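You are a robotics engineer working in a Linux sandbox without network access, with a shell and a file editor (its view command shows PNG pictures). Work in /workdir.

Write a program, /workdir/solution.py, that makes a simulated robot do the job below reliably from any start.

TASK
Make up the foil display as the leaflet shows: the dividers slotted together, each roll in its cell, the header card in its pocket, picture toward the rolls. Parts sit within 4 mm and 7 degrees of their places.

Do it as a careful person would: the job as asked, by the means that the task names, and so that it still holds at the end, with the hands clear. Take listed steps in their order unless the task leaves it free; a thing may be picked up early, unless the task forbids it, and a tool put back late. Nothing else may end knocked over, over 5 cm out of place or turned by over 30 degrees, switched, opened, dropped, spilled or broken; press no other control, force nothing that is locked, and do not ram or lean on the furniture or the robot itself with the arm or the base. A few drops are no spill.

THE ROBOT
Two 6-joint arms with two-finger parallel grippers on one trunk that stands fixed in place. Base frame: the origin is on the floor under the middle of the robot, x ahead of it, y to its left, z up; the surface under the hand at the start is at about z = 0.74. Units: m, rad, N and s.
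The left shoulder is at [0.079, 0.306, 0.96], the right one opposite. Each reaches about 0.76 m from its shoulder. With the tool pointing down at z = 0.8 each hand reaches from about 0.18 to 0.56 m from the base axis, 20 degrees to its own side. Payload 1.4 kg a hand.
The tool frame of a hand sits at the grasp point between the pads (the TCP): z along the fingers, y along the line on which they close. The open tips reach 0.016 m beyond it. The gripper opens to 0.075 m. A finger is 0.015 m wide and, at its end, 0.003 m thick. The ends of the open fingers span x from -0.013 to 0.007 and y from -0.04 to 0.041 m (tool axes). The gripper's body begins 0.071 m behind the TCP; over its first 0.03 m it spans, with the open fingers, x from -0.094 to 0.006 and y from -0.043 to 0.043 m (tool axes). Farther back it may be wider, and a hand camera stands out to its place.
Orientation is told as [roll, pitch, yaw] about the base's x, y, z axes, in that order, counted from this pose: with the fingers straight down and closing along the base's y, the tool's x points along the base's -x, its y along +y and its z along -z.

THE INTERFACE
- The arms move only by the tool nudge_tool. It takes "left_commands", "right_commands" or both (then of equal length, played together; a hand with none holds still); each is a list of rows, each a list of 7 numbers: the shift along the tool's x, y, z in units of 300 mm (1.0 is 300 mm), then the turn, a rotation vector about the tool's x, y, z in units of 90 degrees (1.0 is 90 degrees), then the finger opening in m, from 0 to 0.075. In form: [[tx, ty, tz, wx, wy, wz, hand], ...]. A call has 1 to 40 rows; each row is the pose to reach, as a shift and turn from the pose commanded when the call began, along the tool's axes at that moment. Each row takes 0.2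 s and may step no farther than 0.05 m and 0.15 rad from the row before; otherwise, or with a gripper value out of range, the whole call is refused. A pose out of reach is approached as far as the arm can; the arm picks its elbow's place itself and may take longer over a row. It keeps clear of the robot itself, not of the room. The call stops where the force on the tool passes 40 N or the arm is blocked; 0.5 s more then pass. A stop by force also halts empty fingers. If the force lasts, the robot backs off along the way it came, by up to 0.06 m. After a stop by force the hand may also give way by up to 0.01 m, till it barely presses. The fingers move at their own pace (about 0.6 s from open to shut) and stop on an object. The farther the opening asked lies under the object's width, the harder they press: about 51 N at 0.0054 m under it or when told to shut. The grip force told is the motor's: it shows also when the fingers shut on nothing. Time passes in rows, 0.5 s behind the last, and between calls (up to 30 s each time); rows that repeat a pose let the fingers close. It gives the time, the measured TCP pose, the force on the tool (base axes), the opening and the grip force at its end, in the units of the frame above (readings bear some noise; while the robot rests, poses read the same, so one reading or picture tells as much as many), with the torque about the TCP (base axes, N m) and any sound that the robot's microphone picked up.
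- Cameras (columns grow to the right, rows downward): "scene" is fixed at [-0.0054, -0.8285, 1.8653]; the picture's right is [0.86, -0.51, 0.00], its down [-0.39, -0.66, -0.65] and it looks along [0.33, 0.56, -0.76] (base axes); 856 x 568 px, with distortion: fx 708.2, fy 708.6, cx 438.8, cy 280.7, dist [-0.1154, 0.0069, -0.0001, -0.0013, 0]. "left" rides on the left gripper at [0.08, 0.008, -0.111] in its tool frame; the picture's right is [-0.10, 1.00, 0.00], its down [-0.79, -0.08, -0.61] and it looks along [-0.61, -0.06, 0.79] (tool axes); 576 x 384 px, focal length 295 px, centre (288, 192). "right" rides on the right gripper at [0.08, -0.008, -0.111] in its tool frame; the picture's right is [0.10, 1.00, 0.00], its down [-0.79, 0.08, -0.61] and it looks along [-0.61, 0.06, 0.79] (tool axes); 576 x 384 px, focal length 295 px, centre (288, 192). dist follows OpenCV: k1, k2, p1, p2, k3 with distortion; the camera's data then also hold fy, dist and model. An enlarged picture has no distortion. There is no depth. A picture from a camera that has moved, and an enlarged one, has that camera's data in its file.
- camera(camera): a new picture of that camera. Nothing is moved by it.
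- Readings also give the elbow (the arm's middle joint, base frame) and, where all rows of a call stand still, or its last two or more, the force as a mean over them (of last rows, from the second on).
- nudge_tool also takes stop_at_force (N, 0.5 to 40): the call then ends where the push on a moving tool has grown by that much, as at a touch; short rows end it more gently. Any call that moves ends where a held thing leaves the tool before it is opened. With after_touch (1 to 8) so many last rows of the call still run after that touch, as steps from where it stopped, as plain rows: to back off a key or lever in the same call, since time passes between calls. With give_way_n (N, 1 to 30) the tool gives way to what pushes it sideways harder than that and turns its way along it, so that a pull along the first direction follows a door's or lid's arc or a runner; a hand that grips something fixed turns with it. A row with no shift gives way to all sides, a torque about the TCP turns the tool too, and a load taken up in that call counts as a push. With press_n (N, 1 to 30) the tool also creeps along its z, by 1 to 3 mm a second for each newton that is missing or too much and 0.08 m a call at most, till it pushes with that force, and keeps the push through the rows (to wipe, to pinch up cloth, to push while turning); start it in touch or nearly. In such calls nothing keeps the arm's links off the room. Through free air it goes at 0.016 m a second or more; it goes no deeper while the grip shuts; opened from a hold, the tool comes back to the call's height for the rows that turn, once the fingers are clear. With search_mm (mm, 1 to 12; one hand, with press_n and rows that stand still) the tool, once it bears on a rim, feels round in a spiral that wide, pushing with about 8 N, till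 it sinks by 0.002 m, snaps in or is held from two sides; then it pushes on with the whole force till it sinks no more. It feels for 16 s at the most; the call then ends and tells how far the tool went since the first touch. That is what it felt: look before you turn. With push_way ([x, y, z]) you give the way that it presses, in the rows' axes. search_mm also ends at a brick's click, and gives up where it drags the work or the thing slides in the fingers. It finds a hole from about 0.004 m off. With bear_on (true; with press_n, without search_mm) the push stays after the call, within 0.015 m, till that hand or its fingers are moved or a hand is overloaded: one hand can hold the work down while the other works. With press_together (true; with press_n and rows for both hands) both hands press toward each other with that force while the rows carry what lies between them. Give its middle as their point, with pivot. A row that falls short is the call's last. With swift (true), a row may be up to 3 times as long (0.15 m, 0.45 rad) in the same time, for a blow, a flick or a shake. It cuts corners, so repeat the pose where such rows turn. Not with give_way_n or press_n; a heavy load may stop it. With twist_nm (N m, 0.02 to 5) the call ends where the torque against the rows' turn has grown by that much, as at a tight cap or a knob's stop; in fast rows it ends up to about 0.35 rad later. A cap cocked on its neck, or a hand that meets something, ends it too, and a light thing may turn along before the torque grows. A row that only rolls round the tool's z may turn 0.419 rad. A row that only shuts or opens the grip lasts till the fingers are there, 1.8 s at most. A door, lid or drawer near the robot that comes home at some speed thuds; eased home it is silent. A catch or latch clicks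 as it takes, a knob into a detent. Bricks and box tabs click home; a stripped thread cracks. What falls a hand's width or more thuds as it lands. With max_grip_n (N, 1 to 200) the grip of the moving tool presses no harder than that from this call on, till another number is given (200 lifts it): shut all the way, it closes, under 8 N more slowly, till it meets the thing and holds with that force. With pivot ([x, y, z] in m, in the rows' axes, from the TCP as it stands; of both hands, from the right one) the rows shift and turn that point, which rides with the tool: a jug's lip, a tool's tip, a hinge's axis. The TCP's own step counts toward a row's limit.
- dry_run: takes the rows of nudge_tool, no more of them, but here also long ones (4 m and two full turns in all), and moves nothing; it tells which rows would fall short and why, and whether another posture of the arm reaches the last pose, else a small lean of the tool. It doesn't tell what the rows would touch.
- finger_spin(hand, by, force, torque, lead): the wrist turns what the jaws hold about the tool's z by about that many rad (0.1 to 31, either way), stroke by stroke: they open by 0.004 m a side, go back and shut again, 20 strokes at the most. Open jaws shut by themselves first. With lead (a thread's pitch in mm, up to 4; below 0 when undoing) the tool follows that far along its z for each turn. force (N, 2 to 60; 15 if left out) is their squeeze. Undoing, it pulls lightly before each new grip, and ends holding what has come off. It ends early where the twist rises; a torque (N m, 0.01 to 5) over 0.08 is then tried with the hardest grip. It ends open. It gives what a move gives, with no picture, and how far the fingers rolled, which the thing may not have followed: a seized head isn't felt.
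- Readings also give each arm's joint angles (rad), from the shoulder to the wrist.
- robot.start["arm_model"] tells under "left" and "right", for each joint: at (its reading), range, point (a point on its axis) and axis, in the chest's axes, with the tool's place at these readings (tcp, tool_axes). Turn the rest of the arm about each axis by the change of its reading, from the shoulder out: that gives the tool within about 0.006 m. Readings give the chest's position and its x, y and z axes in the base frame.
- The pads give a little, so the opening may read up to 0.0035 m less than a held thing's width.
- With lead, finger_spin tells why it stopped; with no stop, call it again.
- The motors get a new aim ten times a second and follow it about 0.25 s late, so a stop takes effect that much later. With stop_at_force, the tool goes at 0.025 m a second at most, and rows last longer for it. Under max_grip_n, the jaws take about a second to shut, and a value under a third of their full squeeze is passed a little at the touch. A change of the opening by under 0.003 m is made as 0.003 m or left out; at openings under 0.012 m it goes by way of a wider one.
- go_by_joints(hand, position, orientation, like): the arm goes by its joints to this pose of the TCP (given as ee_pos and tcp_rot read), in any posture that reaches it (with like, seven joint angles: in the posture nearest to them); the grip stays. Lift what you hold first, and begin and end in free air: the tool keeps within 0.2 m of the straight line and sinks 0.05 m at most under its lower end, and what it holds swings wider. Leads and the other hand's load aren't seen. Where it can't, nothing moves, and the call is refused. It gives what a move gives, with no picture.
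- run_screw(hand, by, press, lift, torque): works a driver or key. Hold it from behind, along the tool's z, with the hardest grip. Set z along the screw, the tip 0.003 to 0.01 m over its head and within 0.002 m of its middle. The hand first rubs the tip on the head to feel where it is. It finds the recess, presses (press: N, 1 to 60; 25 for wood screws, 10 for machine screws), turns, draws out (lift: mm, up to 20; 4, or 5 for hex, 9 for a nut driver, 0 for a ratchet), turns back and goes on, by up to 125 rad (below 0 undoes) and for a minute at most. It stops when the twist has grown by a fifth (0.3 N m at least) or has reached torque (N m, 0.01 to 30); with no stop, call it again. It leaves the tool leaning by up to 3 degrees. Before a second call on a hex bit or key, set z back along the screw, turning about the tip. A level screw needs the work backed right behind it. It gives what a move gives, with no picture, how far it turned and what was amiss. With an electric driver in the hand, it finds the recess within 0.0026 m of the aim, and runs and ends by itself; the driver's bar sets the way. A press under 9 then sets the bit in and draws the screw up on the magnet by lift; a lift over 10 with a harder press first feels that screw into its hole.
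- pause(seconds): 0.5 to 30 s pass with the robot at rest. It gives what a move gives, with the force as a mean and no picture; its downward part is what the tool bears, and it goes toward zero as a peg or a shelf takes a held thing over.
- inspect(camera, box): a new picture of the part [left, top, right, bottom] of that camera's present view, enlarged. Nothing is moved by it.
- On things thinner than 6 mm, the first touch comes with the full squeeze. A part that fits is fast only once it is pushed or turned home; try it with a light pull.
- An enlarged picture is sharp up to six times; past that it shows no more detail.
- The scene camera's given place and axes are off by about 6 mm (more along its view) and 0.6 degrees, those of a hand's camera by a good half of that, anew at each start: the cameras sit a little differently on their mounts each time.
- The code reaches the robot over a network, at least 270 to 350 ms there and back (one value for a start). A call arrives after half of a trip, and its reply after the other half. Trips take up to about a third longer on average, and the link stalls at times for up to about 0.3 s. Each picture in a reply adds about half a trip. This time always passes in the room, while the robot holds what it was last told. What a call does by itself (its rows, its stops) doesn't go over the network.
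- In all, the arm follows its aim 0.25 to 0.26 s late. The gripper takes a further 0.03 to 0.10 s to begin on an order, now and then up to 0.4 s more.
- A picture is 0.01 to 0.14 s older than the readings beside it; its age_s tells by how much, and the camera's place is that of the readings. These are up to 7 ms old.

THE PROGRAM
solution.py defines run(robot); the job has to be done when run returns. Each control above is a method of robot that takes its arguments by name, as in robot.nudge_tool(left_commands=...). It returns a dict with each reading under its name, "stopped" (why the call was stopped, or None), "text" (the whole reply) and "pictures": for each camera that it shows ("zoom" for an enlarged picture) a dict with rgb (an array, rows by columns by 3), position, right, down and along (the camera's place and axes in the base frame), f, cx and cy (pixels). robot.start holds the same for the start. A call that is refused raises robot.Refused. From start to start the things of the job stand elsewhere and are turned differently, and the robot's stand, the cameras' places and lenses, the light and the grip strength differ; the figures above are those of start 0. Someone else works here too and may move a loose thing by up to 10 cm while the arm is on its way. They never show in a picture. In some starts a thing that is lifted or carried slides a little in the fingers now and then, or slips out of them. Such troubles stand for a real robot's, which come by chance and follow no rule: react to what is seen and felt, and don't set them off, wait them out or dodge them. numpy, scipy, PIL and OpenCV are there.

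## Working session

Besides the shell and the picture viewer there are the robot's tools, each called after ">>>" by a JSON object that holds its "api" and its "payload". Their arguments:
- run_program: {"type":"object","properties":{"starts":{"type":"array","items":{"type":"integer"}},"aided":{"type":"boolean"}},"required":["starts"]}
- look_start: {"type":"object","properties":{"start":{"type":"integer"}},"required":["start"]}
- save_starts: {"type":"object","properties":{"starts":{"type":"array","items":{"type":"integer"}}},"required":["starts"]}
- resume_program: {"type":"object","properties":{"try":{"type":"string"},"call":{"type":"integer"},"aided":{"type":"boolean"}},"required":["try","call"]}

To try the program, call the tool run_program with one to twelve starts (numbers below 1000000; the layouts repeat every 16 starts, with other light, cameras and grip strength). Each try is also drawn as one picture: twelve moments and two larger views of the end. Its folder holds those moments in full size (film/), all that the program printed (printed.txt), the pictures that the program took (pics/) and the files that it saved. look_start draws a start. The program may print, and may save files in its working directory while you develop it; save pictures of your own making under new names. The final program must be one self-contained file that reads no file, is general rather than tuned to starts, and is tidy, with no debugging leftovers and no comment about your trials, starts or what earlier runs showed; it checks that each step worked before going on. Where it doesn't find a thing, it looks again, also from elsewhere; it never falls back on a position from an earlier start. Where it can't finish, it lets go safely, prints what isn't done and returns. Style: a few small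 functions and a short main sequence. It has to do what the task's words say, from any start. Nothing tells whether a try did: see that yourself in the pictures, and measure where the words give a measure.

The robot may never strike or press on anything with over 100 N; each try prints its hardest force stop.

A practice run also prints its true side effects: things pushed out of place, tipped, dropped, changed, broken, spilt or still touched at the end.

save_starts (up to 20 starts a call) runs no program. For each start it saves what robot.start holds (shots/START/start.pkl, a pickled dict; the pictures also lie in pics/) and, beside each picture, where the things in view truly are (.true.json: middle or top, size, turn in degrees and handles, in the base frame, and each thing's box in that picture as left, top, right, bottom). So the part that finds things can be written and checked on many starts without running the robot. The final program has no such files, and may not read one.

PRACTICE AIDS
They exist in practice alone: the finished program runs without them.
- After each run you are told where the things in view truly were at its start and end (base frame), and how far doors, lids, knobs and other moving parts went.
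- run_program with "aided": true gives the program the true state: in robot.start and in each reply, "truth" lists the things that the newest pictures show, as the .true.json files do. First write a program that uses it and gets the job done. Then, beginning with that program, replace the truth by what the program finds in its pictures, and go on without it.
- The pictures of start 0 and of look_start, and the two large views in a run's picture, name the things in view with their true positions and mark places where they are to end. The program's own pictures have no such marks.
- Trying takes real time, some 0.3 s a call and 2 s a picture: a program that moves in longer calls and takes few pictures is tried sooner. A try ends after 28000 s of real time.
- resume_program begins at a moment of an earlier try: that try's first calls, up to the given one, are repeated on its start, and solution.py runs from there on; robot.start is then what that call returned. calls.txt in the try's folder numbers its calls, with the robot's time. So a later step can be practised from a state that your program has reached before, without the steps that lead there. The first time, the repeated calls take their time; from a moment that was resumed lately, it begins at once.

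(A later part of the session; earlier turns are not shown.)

View /workdir/tmp/m0.png

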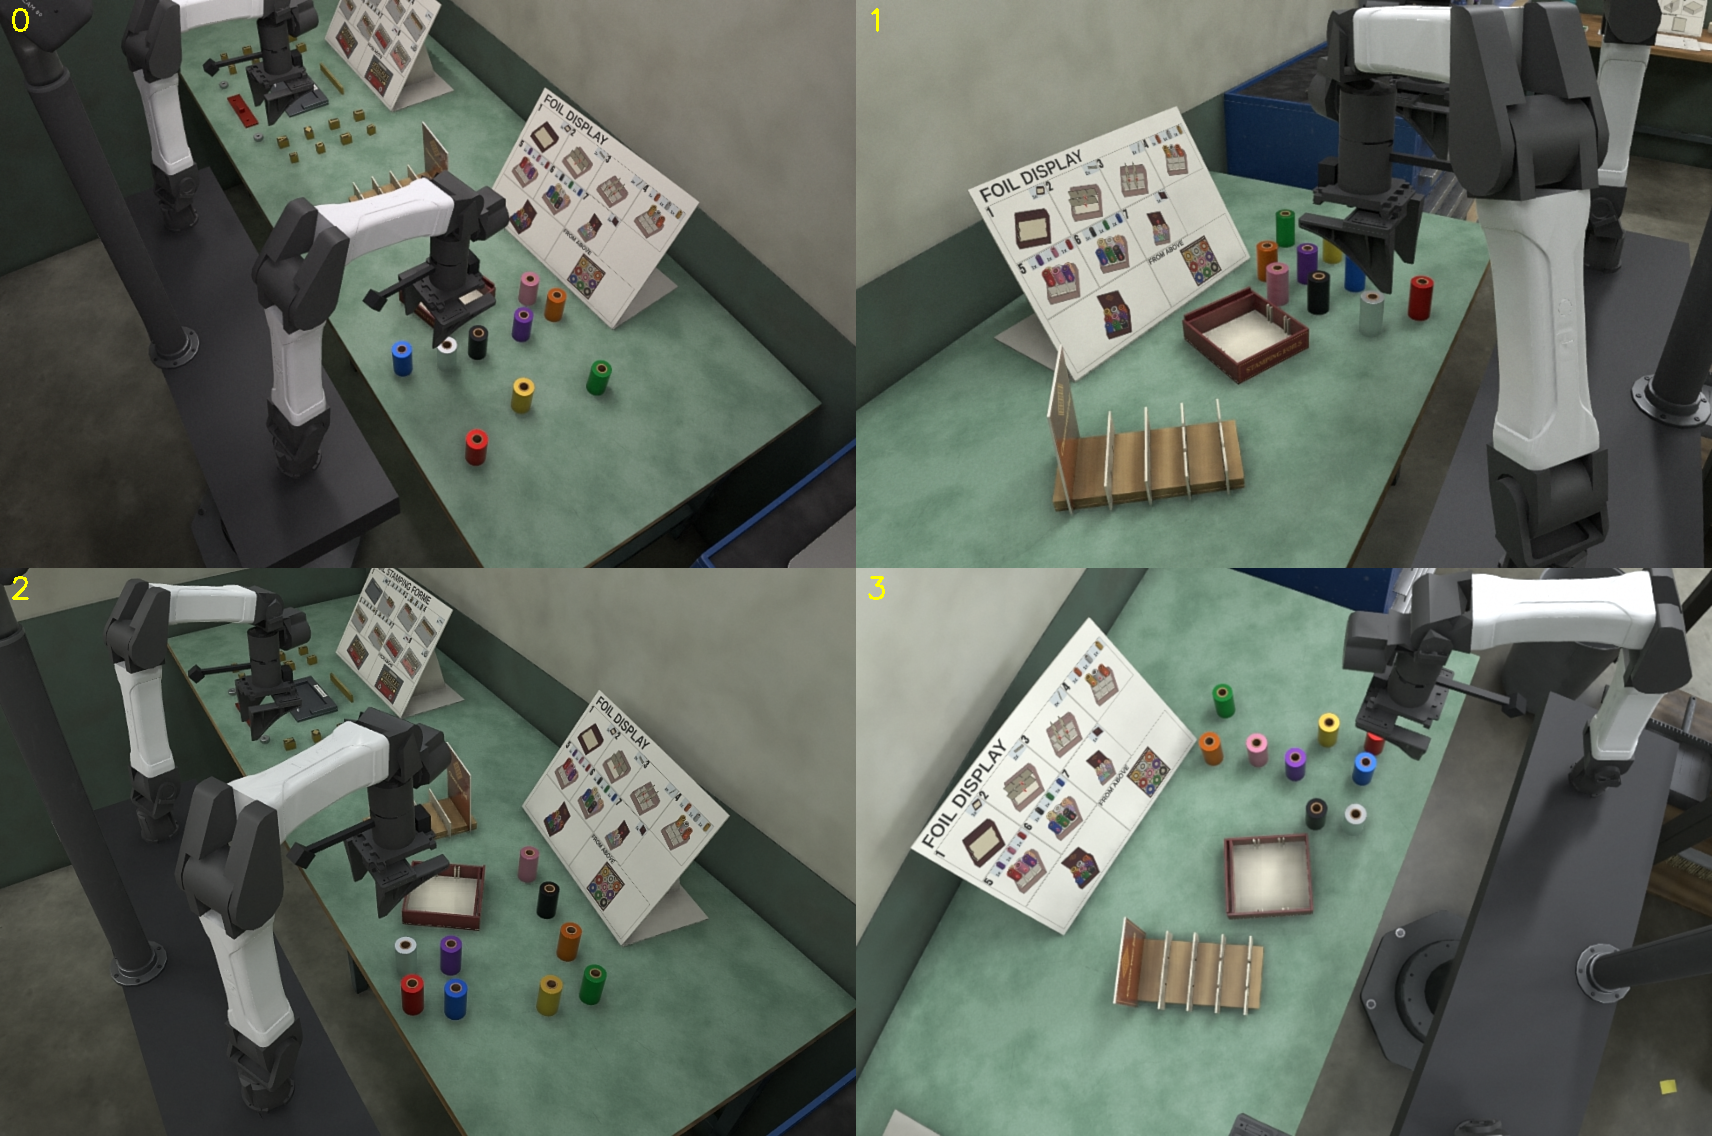

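View /workdir/tmp/m1.png

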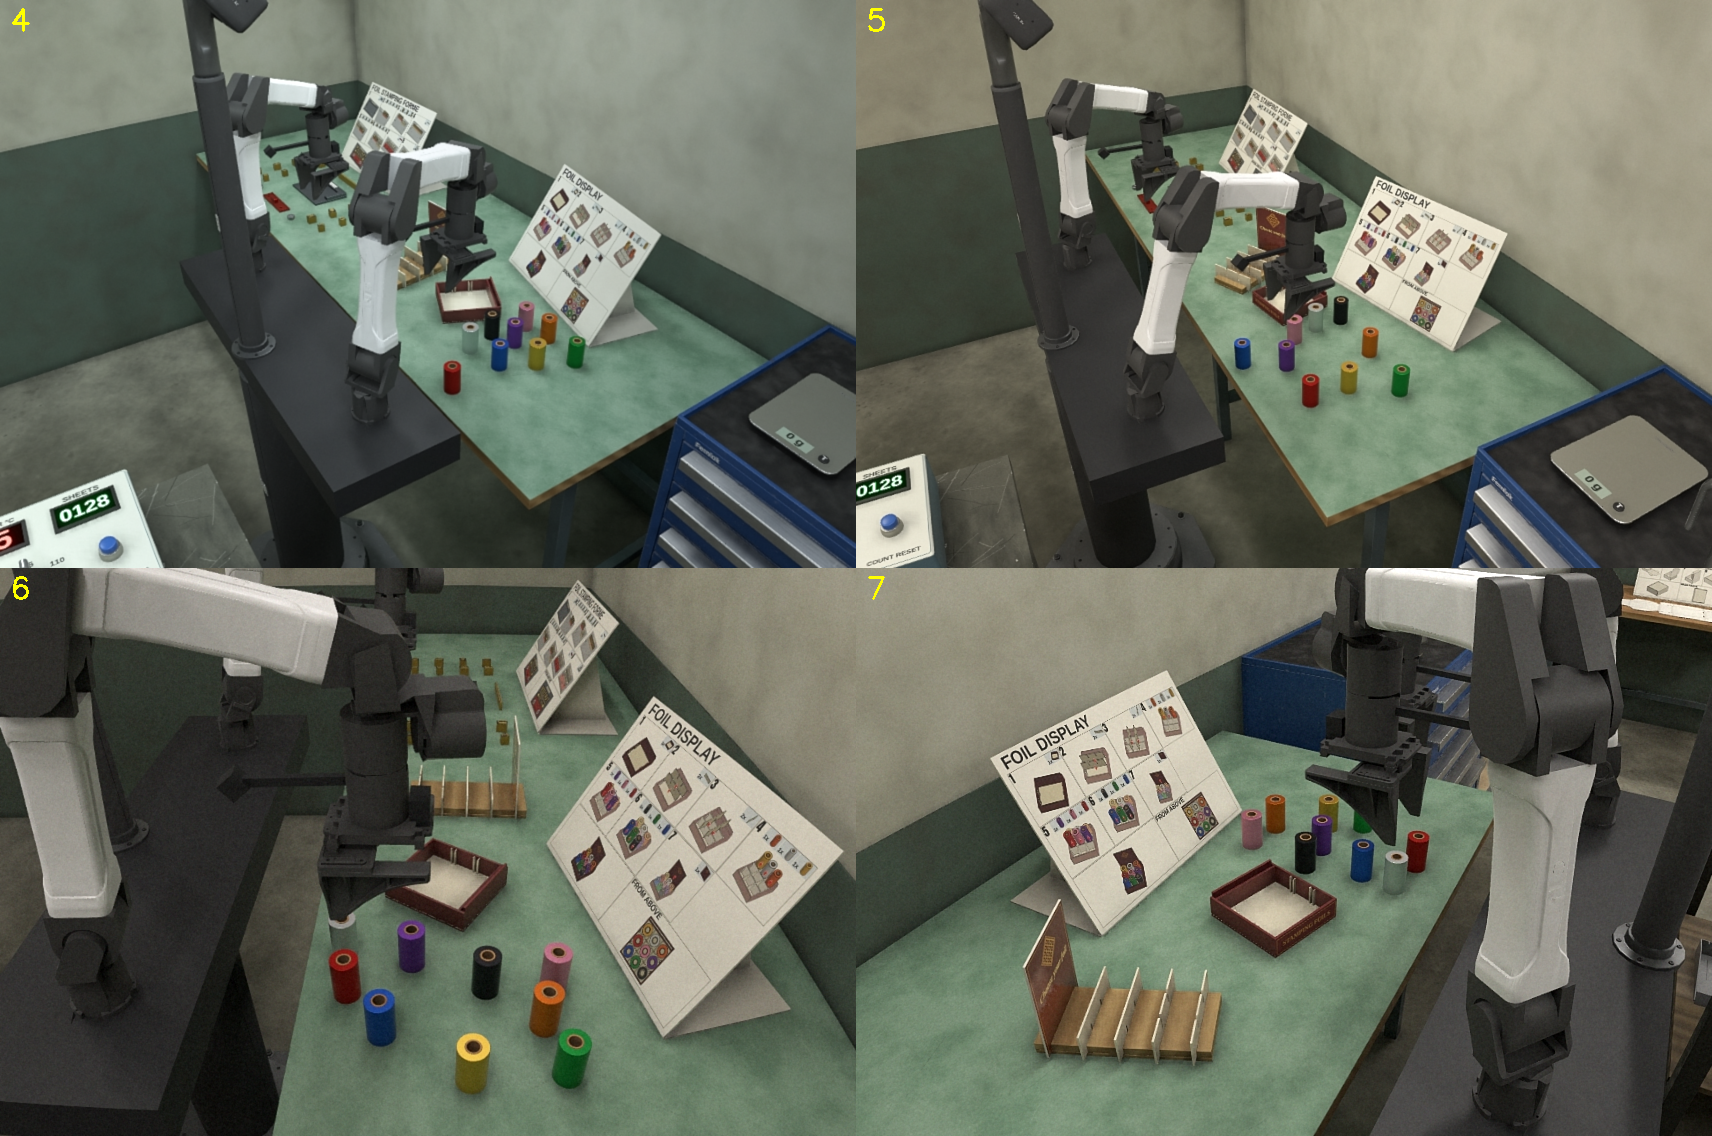

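View /workdir/tmp/m2.png

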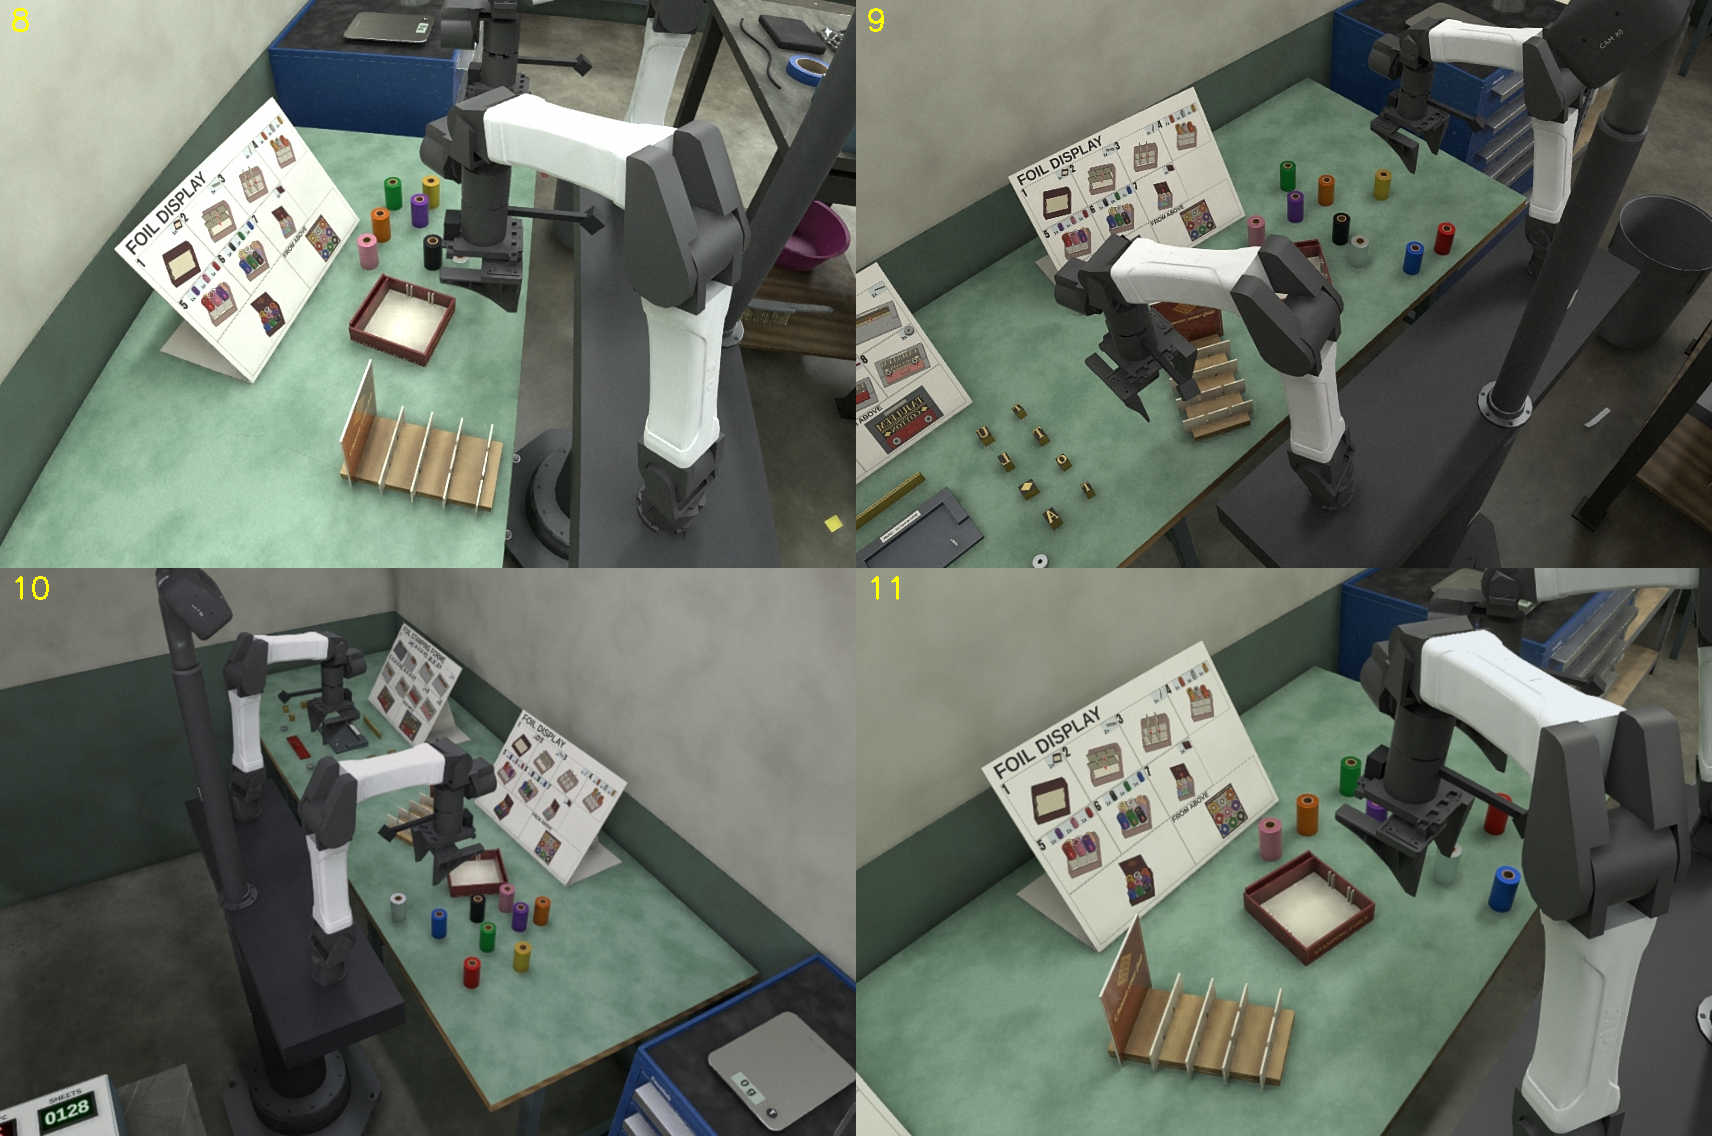

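View /workdir/tmp/m3.png

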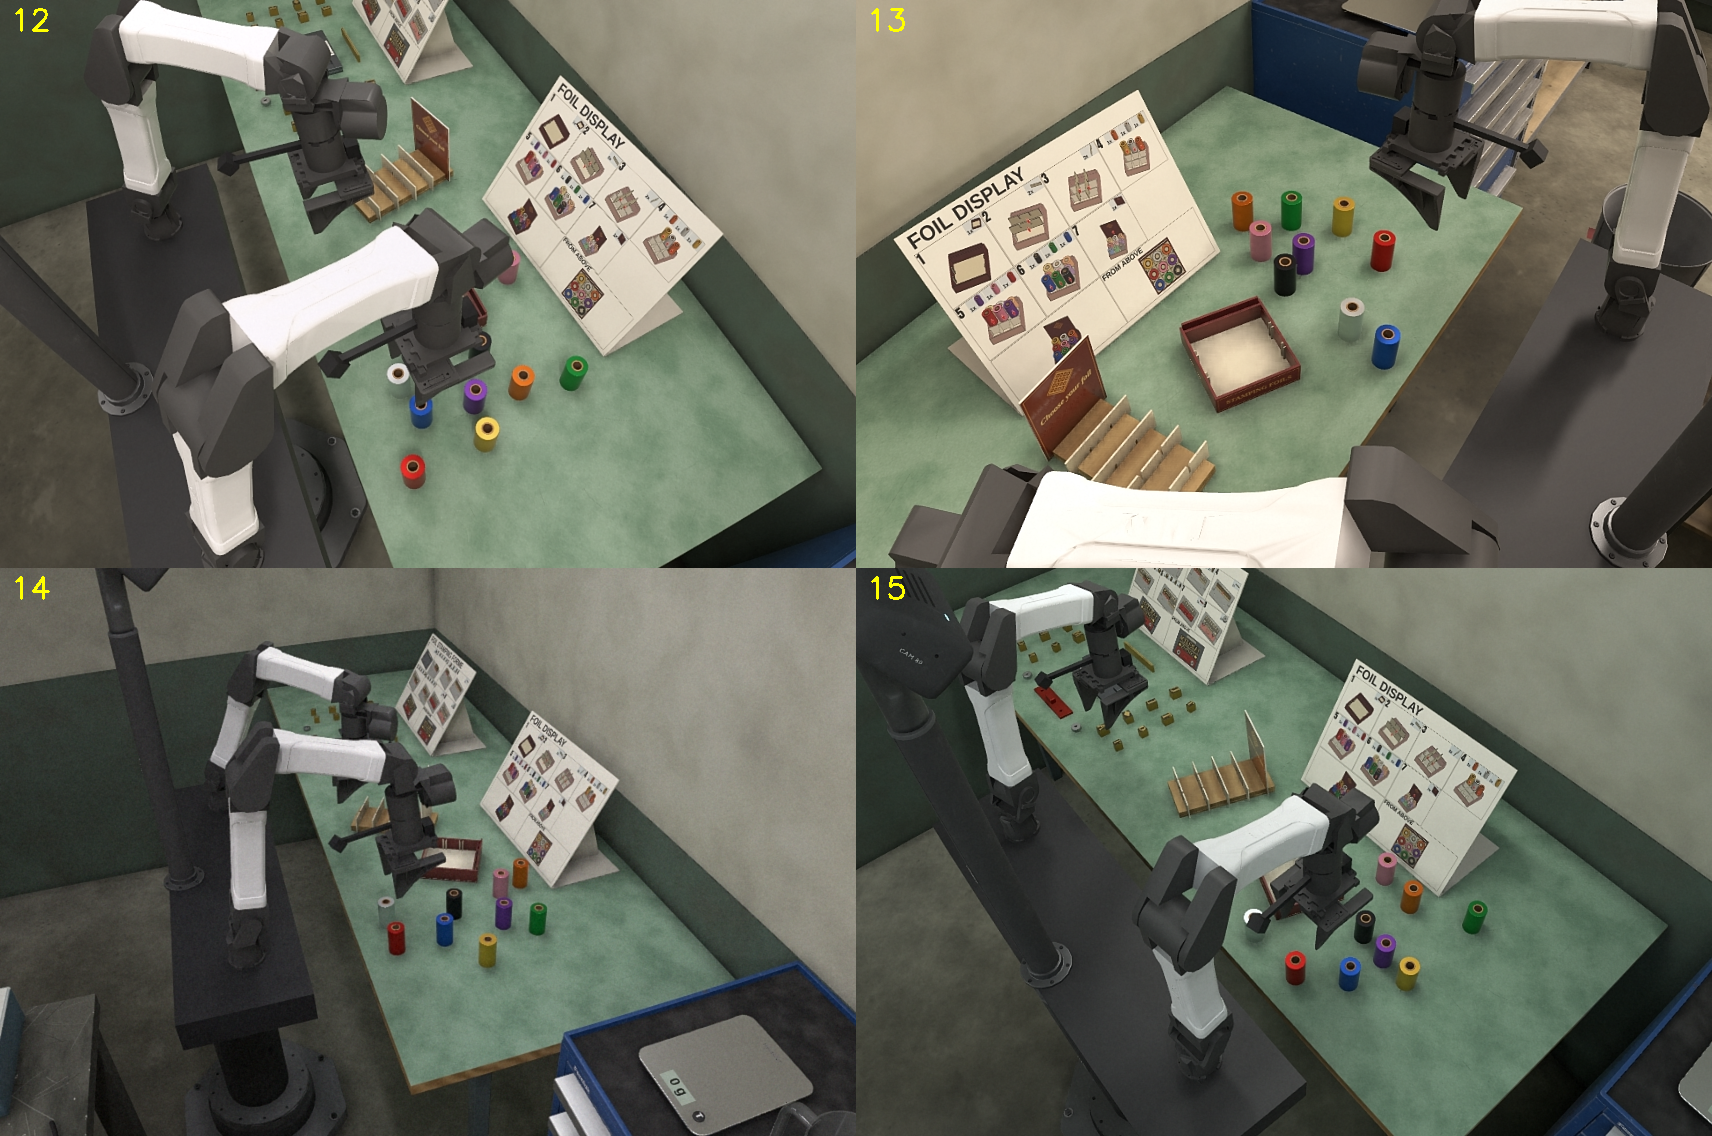

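```bash
cd /workdir; cat > solution.py <<'E'
import numpy as np, time
def run(robot):
    print(robot.start.get('truth'))
    for box in ([30,80,370,420],[50,200,190,300],[130,140,270,240],[200,100,340,200],[70,260,210,360],[160,220,300,320],[230,215,370,315],[310,290,460,420],[160,330,370,500]):
        t=time.time()
        r=robot.inspect(camera='scene',box=box)
        print(r['text'],{k:{a:(b.shape if a=='rgb' else b) for a,b in p.items()} for k,p in r['pictures'].items()},time.time()-t)
    r=robot.camera(camera='left')
    print(r['text'],r.keys())
    r=robot.inspect(camera='left',box=[100,100,300,250])
    print(r['text'],{k:{a:(b.shape if a=='rgb' else b) for a,b in p.items()} for k,p in r['pictures'].items()})
    r=robot.nudge_tool(left_commands=[[0,0,-0.05,0,0,0,0.075]])
    print(r['text'],r.keys(),r['pictures'].keys())
    print(r)
    r=robot.dry_run(left_commands=[[-1.5,0,0,0,0,0,0.075]])
    print(r)
    print([a for a in dir(robot)])
E
```

```text
(no output)
```

>>> {"api": "run_program", "payload": {"starts": [13], "aided": true}}

```text
start 13: the program ran to its end; ended at 8 s after 13 calls; force stops 0; side effects: none; picture: runs/003_start13/film.png
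truly, at the start (base frame, m): display box middle [0.513, -0.01, 0.762], turned -119.0 degrees; slotted divider middle [0.446, 0.204, 0.766], turned -86.0 degrees; slotted divider middle [0.491, 0.207, 0.766], turned -86.0 degrees; slotted divider middle [0.536, 0.21, 0.766], turned -86.0 degrees; slotted divider middle [0.58, 0.213, 0.766], turned -86.0 degrees; header card middle [0.623, 0.216, 0.821], turned -86.0 degrees; gold foil roll middle [0.536, -0.339, 0.772], turned -91.0 degrees; silver foil roll middle [0.405, -0.149, 0.772], turned -120.0 degrees; orange foil roll middle [0.687, -0.249, 0.772], turned -120.0 degrees; red foil roll middle [0.438, -0.306, 0.772], turned -109.0 degrees; pink foil roll middle [0.618, -0.208, 0.772], turned -63.0 degrees; purple foil roll middle [0.543, -0.224, 0.772], turned -89.0 degrees; blue foil roll middle [0.336, -0.135, 0.772], turned -67.0 degrees; green foil roll middle [0.619, -0.3, 0.772], turned -119.0 degrees; black foil roll middle [0.54, -0.168, 0.772], turned -95.0 degrees; small letter t block middle [0.42, 0.54, 0.752], turned -98.0 degrees
truly, at the end (base frame, m): display box middle [0.513, -0.01, 0.762], turned -119.0 degrees; slotted divider middle [0.446, 0.204, 0.766], turned -86.0 degrees; slotted divider middle [0.491, 0.207, 0.766], turned -86.0 degrees; slotted divider middle [0.536, 0.21, 0.766], turned -86.0 degrees; slotted divider middle [0.58, 0.213, 0.766], turned -86.0 degrees; header card middle [0.623, 0.216, 0.821], turned -86.0 degrees; gold foil roll middle [0.536, -0.339, 0.772], turned -91.0 degrees; silver foil roll middle [0.405, -0.149, 0.772], turned -120.0 degrees; orange foil roll middle [0.687, -0.249, 0.772], turned -120.0 degrees; red foil roll middle [0.438, -0.306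, 0.772], turned -109.0 degrees; pink foil roll middle [0.618, -0.208, 0.772], turned -63.0 degrees; purple foil roll middle [0.543, -0.224, 0.772], turned -89.0 degrees; blue foil roll middle [0.336, -0.135, 0.772], turned -67.0 degrees; green foil roll middle [0.619, -0.3, 0.772], turned -119.0 degrees; black foil roll middle [0.54, -0.168, 0.772], turned -95.0 degrees; small letter t block middle [0.42, 0.54, 0.752], turned -98.0 degrees
[0.124, 0.003, 0.04], 'yaw': -86.0, 'tilt': 0, 'foot_top_z': [0.746, 0.786]}, {'name': 'slotted divider', 'centre': [0.536, 0.21, 0.766], 'size': [0.124, 0.003, 0.04], 'yaw': -86.0, 'tilt': 180, 'foot_top_z': [0.746, 0.786]}, {'name': 'slotted divider', 'centre': [0.58, 0.213, 0.766], 'size': [0.124, 0.003, 0.04], 'yaw': -86.0, 'tilt': 180, 'foot_top_z': [0.746, 0.786]}, {'name': 'header card', 'centre': [0.623, 0.216, 0.821], 'size': [0.123, 0.003, 0.15], 'yaw': -86.0, 'tilt': 2, 'foot_top_z': [0.746, 0.896]}, {'name': 'gold foil roll', 'centre': [0.536, -0.339, 0.772], 'size': [0.037, 0.037, 0.064], 'yaw': -91.0, 'tilt': 0, 'foot_top_z': [0.74, 0.804]}, {'name': 'silver foil roll', 'centre': [0.405, -0.149, 0.772], 'size': [0.037, 0.037, 0.064], 'yaw': -120.0, 'tilt': 0, 'foot_top_z': [0.74, 0.804]}, {'name': 'orange foil roll', 'centre': [0.687, -0.249, 0.772], 'size': [0.037, 0.037, 0.064], 'yaw': -120.0, 'tilt': 0, 'foot_top_z': [0.74, 0.804]}, {'name': 'red foil roll', 'centre': [0.438, -0.306, 0.772], 'size': [0.037, 0.037, 0.064], 'yaw': -109.0, 'tilt': 0, 'foot_top_z': [0.74, 0.804]}, {'name': 'pink foil roll', 'centre': [0.618, -0.208, 0.772], 'size': [0.037, 0.037, 0.064], 'yaw': -63.0, 'tilt': 0, 'foot_top_z': [0.74, 0.804]}, {'name': 'purple foil roll', 'centre': [0.543, -0.224, 0.772], 'size': [0.037, 0.037, 0.064], 'yaw':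 -89.0, 'tilt': 0, 'foot_top_z': [0.74, 0.804]}, {'name': 'blue foil roll', 'centre': [0.336, -0.135, 0.772], 'size': [0.037, 0.037, 0.064], 'yaw': -67.0, 'tilt': 0, 'foot_top_z': [0.74, 0.804]}, {'name': 'green foil roll', 'centre': [0.619, -0.3, 0.772], 'size': [0.037, 0.037, 0.064], 'yaw': -119.0, 'tilt': 0, 'foot_top_z': [0.74, 0.804]}, {'name': 'black foil roll', 'centre': [0.54, -0.168, 0.772], 'size': [0.037, 0.037, 0.064], 'yaw': -95.0, 'tilt': 0, 'foot_top_z': [0.74, 0.804]}, {'name': 'small letter t block', 'centre': [0.42, 0.54, 0.752], 'size': [0.014, 0.019, 0.023], 'yaw': -98.0, 'tilt': 0, 'foot_top_z': [0.74, 0.763]}], 'pictures': {}}
['Refused', '__class__', '__copy__', '__deepcopy__', '__delattr__', '__dict__', '__dir__', '__doc__', '__eq__', '__firstlineno__', '__format__', '__ge__', '__getattr__', '__getattribute__', '__getstate__', '__gt__', '__hash__', '__init__', '__init_subclass__', '__le__', '__lt__', '__module__', '__ne__', '__new__', '__reduce__', '__reduce_ex__', '__repr__', '__setattr__', '__sizeof__', '__static_attributes__', '__str__', '__subclasshook__', '__weakref__', '_answer', '_n', 'start']
```

```bash
cd /workdir; ls -R runs/003_start13; cut -c1-900 runs/003_start13/printed.txt | head -90; cat runs/003_start13/calls.txt
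```

```text
runs/003_start13:
calls.txt
film
film.png
pics
printed.txt
solution.py

runs/003_start13/film:
00_0s.png
01_0s.png
02_0s.png
03_5s.png
04_5s.png
05_5s.png
06_5s.png
07_5s.png
08_5s.png
09_8s.png
10_8s.png
11_8s.png

runs/003_start13/pics:
000_left.json
000_left.png
000_right.json
000_right.png
000_scene.json
000_scene.png
001_zoom.json
001_zoom.png
002_zoom.json
002_zoom.png
003_zoom.json
003_zoom.png
004_zoom.json
004_zoom.png
005_zoom.json
005_zoom.png
006_zoom.json
006_zoom.png
007_zoom.json
007_zoom.png
008_zoom.json
008_zoom.png
009_zoom.json
009_zoom.png
011_left.json
011_left.png
012_zoom.json
012_zoom.png
[{'name': 'display box', 'centre': [0.513, -0.01, 0.762], 'size': [0.133, 0.142, 0.044], 'yaw': -119.0, 'tilt': 0, 'foot_top_z': [0.74, 0.784]}, {'name': 'slotted divider', 'centre': [0.446, 0.204, 0.766], 'size': [0.124, 0.003, 0.04], 'yaw': -86.0, 'tilt': 0, 'foot_top_z': [0.746, 0.786]}, {'name': 'slotted divider', 'centre': [0.491, 0.207, 0.766], 'size': [0.124, 0.003, 0.04], 'yaw': -86.0, 'tilt': 0, 'foot_top_z': [0.746, 0.786]}, {'name': 'slotted divider', 'centre': [0.536, 0.21, 0.766], 'size': [0.124, 0.003, 0.04], 'yaw': -86.0, 'tilt': 180, 'foot_top_z': [0.746, 0.786]}, {'name': 'slotted divider', 'centre': [0.58, 0.213, 0.766], 'size': [0.124, 0.003, 0.04], 'yaw': -86.0, 'tilt': 180, 'foot_top_z': [0.746, 0.786]}, {'name': 'header card', 'centre': [0.623, 0.216, 0.821], 'size': [0.123, 0.003, 0.15], 'yaw': -86.0, 'tilt': 2, 'foot_top_z': [0.746, 0.896]}, {'name': 'gold foil ro
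1.59 times; it has an f, cx and cy of its own {'zoom': {'position': array([0.1074, 0.4536, 1.6005]), 'right': array([-0.8225, -0.5687,  0.    ]), 'down': array([-0.4224,  0.6108, -0.6697]), 'along': array([ 0.3809, -0.5508, -0.7426]), 'f': 1116.3, 'cx': 753.6, 'cy': 336.2, 'age_s': 0.052, 'rgb': (569, 856, 3)}} 0.8695211410522461
5.48 times; it has an f, cx and cy of its own {'zoom': {'position': array([0.1074, 0.4536, 1.6005]), 'right': array([-0.8225, -0.5687,  0.    ]), 'down': array([-0.4224,  0.6108, -0.6697]), 'along': array([ 0.3809, -0.5508, -0.7426]), 'f': 3841.1, 'cx': 2224.0, 'cy': 458.6, 'age_s': 0.047, 'rgb': (569, 856, 3)}} 0.7974326610565186
5.49 times; it has an f, cx and cy of its own {'zoom': {'position': array([0.1074, 0.4536, 1.6005]), 'right': array([-0.8225, -0.5687,  0.    ]), 'down': array([-0.4224,  0.6108, -0.6697]), 'along': array([ 0.3809, -0.5508, -0.7426]), 'f': 3847.7, 'cx': 1764.0, 'cy': 792.8, 'age_s': 0.08, 'rgb': (569, 856, 3)}} 0.9097299575805664
5.49 times; it has an f, cx and cy of its own {'zoom': {'position': array([0.1074, 0.4536, 1.6005]), 'right': array([-0.8225, -0.5687,  0.    ]), 'down': array([-0.4224,  0.6108, -0.6697]), 'along': array([ 0.3809, -0.5508, -0.7426]), 'f': 3851.0, 'cx': 1369.0, 'cy': 1012.8, 'age_s': 0.048, 'rgb': (569, 856, 3)}} 0.8040299415588379
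5.50 times; it has an f, cx and cy of its own {'zoom': {'position': array([0.1074, 0.4536, 1.6005]), 'right': array([-0.8225, -0.5687,  0.    ]), 'down': array([-0.4224,  0.6108, -0.6697]), 'along': array([ 0.3809, -0.5508, -0.7426]), 'f': 3854.2, 'cx': 2111.9, 'cy': 117.4, 'age_s': 0.102, 'rgb': (569, 856, 3)}} 0.7789390087127686
5.58 times; it has an f, cx and cy of its own {'zoom': {'position': array([0.1074, 0.4536, 1.6005]), 'right': array([-0.8225, -0.5687,  0.    ]), 'down': array([-0.4224,  0.6108, -0.6697]), 'along': array([ 0.3809, -0.5508, -0.7426]), 'f': 3914.4, 'cx': 1609.1, 'cy': 345.1, 'age_s': 0.082, 'rgb': (569, 856, 3)}} 0.845038652420044
5.63 times; it has an f, cx and cy of its own {'zoom': {'position': array([0.1074, 0.4536, 1.6005]), 'right': array([-0.8225, -0.5687,  0.    ]), 'down': array([-0.4224,  0.6108, -0.6697]), 'along': array([ 0.3809, -0.5508, -0.7426]), 'f': 3948.7, 'cx': 1215.5, 'cy': 373.4, 'age_s': 0.04, 'rgb': (569, 856, 3)}} 0.7502696514129639
4.34 times; it has an f, cx and cy of its own {'zoom': {'position': array([0.1074, 0.4536, 1.6005]), 'right': array([-0.8225, -0.5687,  0.    ]), 'down': array([-0.4224,  0.6108, -0.6697]), 'along': array([ 0.3809, -0.5508, -0.7426]), 'f': 3041.4, 'cx': 662.9, 'cy': -40.3, 'age_s': 0.054, 'rgb': (569, 856, 3)}} 0.804502010345459
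3.22 times; it has an f, cx and cy of its own {'zoom': {'position': array([0.1074, 0.4536, 1.6005]), 'right': array([-0.8225, -0.5687,  0.    ]), 'down': array([-0.4224,  0.6108, -0.6697]), 'along': array([ 0.3809, -0.5508, -0.7426]), 'f': 2257.8, 'cx': 1001.0, 'cy': -159.1, 'age_s': 0.042, 'rgb': (569, 856, 3)}} 0.8309273719787598
taken dict_keys(['stopped', 'text', 'taken', 'truth', 'pictures'])
2.56 times; it has an f, cx and cy of its own {'zoom': {'position': array([0.2068, 0.4238, 1.0722]), 'right': array([0.0888, 0.9961, 0.0041]), 'down': array([ 0.7946, -0.0733,  0.6027]), 'along': array([ 0.6007, -0.0502, -0.798 ]), 'f': 755.0, 'cx': 513.3, 'cy': 235.5, 'age_s': 0.046, 'rgb': (384, 576, 3)}}
clock: 7.4
left_ee_pos: [0.2899, 0.4175, 0.9744]
left_tcp_rot: [0.01, 0.002, 0.009]
left_ft_force: [-0.4, 0.1, -1.2]
left_ft_torque: [0.02, -0.03, -0.01]
left_opening: 0.075
left_grasp_force: 0.0
left_joint angles: [-0.401, 0.096, 0.0, 1.747, 1.295, 1.581, -0.393]
left_elbow: [0.102, 0.3181, 1.223]
right_ee_pos: [0.3211, -0.2314, 0.9905]
right_tcp_rot: [0.007, -0.007, 0.009]
right_ft_force: [0.5, 0.8, 0.2]
right_ft_torque: [0.0, 0.01, -0.01]
right_opening: 0.075
right_grasp_force: 0.1
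right_joint angles: [0.22, 0.148, 0.0, 1.623, 1.361, 1.566, 0.211]
right_elbow: [0.1181, -0.2869, 1.2211]
left joints allow a turn about the tool's z of: [1.745, -2.618]
chest position: [0.0, -0.0001, 0.9599]
chest axes: [[1.0, 0.0, 0.0], [0.0, 1.0, 0.0], [0.0, 0.0, 1.0]] dict_keys(['stopped', 'text', 'clock', 'left_ee_pos', 'left_tcp_rot', 'left_ft_force', 'left_ft_torque', 'left_opening', 'left_grasp_force', 'left_joint angles', 'left_elbow', 'right_ee_pos', 'right_tcp_rot', 'right_ft_force', 'right_ft_torque', 'right_opening', 'right_grasp_force', 'right_joint angles', 'right_elbow', "left joints allow a turn about the tool's z of", 'chest position', 'chest axes', 'truth', 'pictures']) dict_keys([])
{'stopped': None, 'text': "clock: 7.4\nleft_ee_pos: [0.2899, 0.4175, 0.9744]\nleft_tcp_rot: [0.01, 0.002, 0.009]\nleft_ft_force: [-0.4, 0.1, -1.2]\nleft_ft_torque: [0.02, -0.03, -0.01]\nleft_opening: 0.075\nleft_grasp_force: 0.0\nleft_joint angles: [-0.401, 0.096, 0.0, 1.747, 1.295, 1.581, -0.393]\nleft_elbow: [0.102, 0.3181, 1.223]\nright_ee_pos: [0.3211, -0.2314, 0.9905]\nright_tcp_rot: [0.007, -0.007, 0.009]\nright_ft_force: [0.5, 0.8, 0.2]\nright_ft_torque: [0.0, 0.01, -0.01]\nright_opening: 0.075\nright_grasp_force: 0.1\nright_joint angles: [0.22, 0.148, 0.0, 1.623, 1.361, 1.566, 0.211]\nright_elbow: [0.1181, -0.2869, 1.2211]\nleft joints allow a turn about the tool's z of: [1.745, -2.618]\nchest position: [0.0, -0.0001, 0.9599]\nchest axes: [[1.0, 0.0, 0.0], [0.0, 1.0, 0.0], [0.0, 0.0, 1.0]]", 'clock': 7.4, 'left_ee_pos': [0.2899, 0.4175, 0.9744], 'left_tcp_rot': [0.01, 0.002, 0.00
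{'stopped': None, 'text': 'left hand would fall short: row 1 (row 1: joint 4 at its end (1 is at the shoulder); short by 0.306 m and 0.0 rad; no clear posture reaches the last pose from here)', 'left hand would fall short': 'row 1 (row 1: joint 4 at its end (1 is at the shoulder); short by 0.306 m and 0.0 rad; no clear posture reaches the last pose from here)', 'truth': [{'name': 'display box', 'centre': [0.513, -0.01, 0.762], 'size': [0.133, 0.142, 0.044], 'yaw': -119.0, 'tilt': 0, 'foot_top_z': [0.74, 0.784]}, {'name': 'slotted divider', 'centre': [0.446, 0.204, 0.766], 'size': [0.124, 0.003, 0.04], 'yaw': -86.0, 'tilt': 0, 'foot_top_z': [0.746, 0.786]}, {'name': 'slotted divider', 'centre': [0.491, 0.207, 0.766], 'size': [0.124, 0.003, 0.04], 'yaw': -86.0, 'tilt': 0, 'foot_top_z': [0.746, 0.786]}, {'name': 'slotted divider', 'centre': [0.536, 0.21, 0.766], 'size': [0.124, 0.003, 0.04]
['Refused', '__class__', '__copy__', '__deepcopy__', '__delattr__', '__dict__', '__dir__', '__doc__', '__eq__', '__firstlineno__', '__format__', '__ge__', '__getattr__', '__getattribute__', '__getstate__', '__gt__', '__hash__', '__init__', '__init_subclass__', '__le__', '__lt__', '__module__', '__ne__', '__new__', '__reduce__', '__reduce_ex__', '__repr__', '__setattr__', '__sizeof__', '__static_attributes__', '__str__', '__subclasshook__', '__weakref__', '_answer', '_n', 'start']
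1 0.2 s inspect
2 0.8 s inspect
3 1.5 s inspect
4 2.1 s inspect
5 2.7 s inspect
6 3.3 s inspect
7 3.9 s inspect
8 4.5 s inspect
9 5.0 s inspect
10 5.6 s camera
11 6.2 s inspect
12 7.4 s nudge_tool
13 7.8 s dry_run
```

```bash
cd /workdir; cat > tmp/mm.py <<'E'
import sys,cv2,numpy as np
def mont(files,out,cols=2,scale=1.0,label=True):
    ims=[]
    for f in files:
        im=cv2.imread(f) if isinstance(f,str) else f
        if scale!=1: im=cv2.resize(im,None,fx=scale,fy=scale,interpolation=cv2.INTER_CUBIC if scale>1 else cv2.INTER_AREA)
        if label and isinstance(f,str): cv2.putText(im,f.split('/')[-1],(5,15),0,0.5,(0,255,255),1)
        ims.append(im)
    h=max(i.shape[0] for i in ims);w=max(i.shape[1] for i in ims)
    rows=(len(ims)+cols-1)//cols
    M=np.zeros((rows*h,cols*w,3),np.uint8)
    for k,i in enumerate(ims): M[k//cols*h:k//cols*h+i.shape[0],k%cols*w:k%cols*w+i.shape[1]]=i
    cv2.imwrite(out,M)
if __name__=='__main__':
    mont(sys.argv[4:],sys.argv[1],int(sys.argv[2]),float(sys.argv[3]))
E
P=runs/003_start13/pics; python3 tmp/mm.py tmp/a.png 2 1 $P/00[2-5]_zoom.png;  python3 tmp/mm.py tmp/b.png 2 1 $P/00[6-9]_zoom.png
```

```text
(no output)
```

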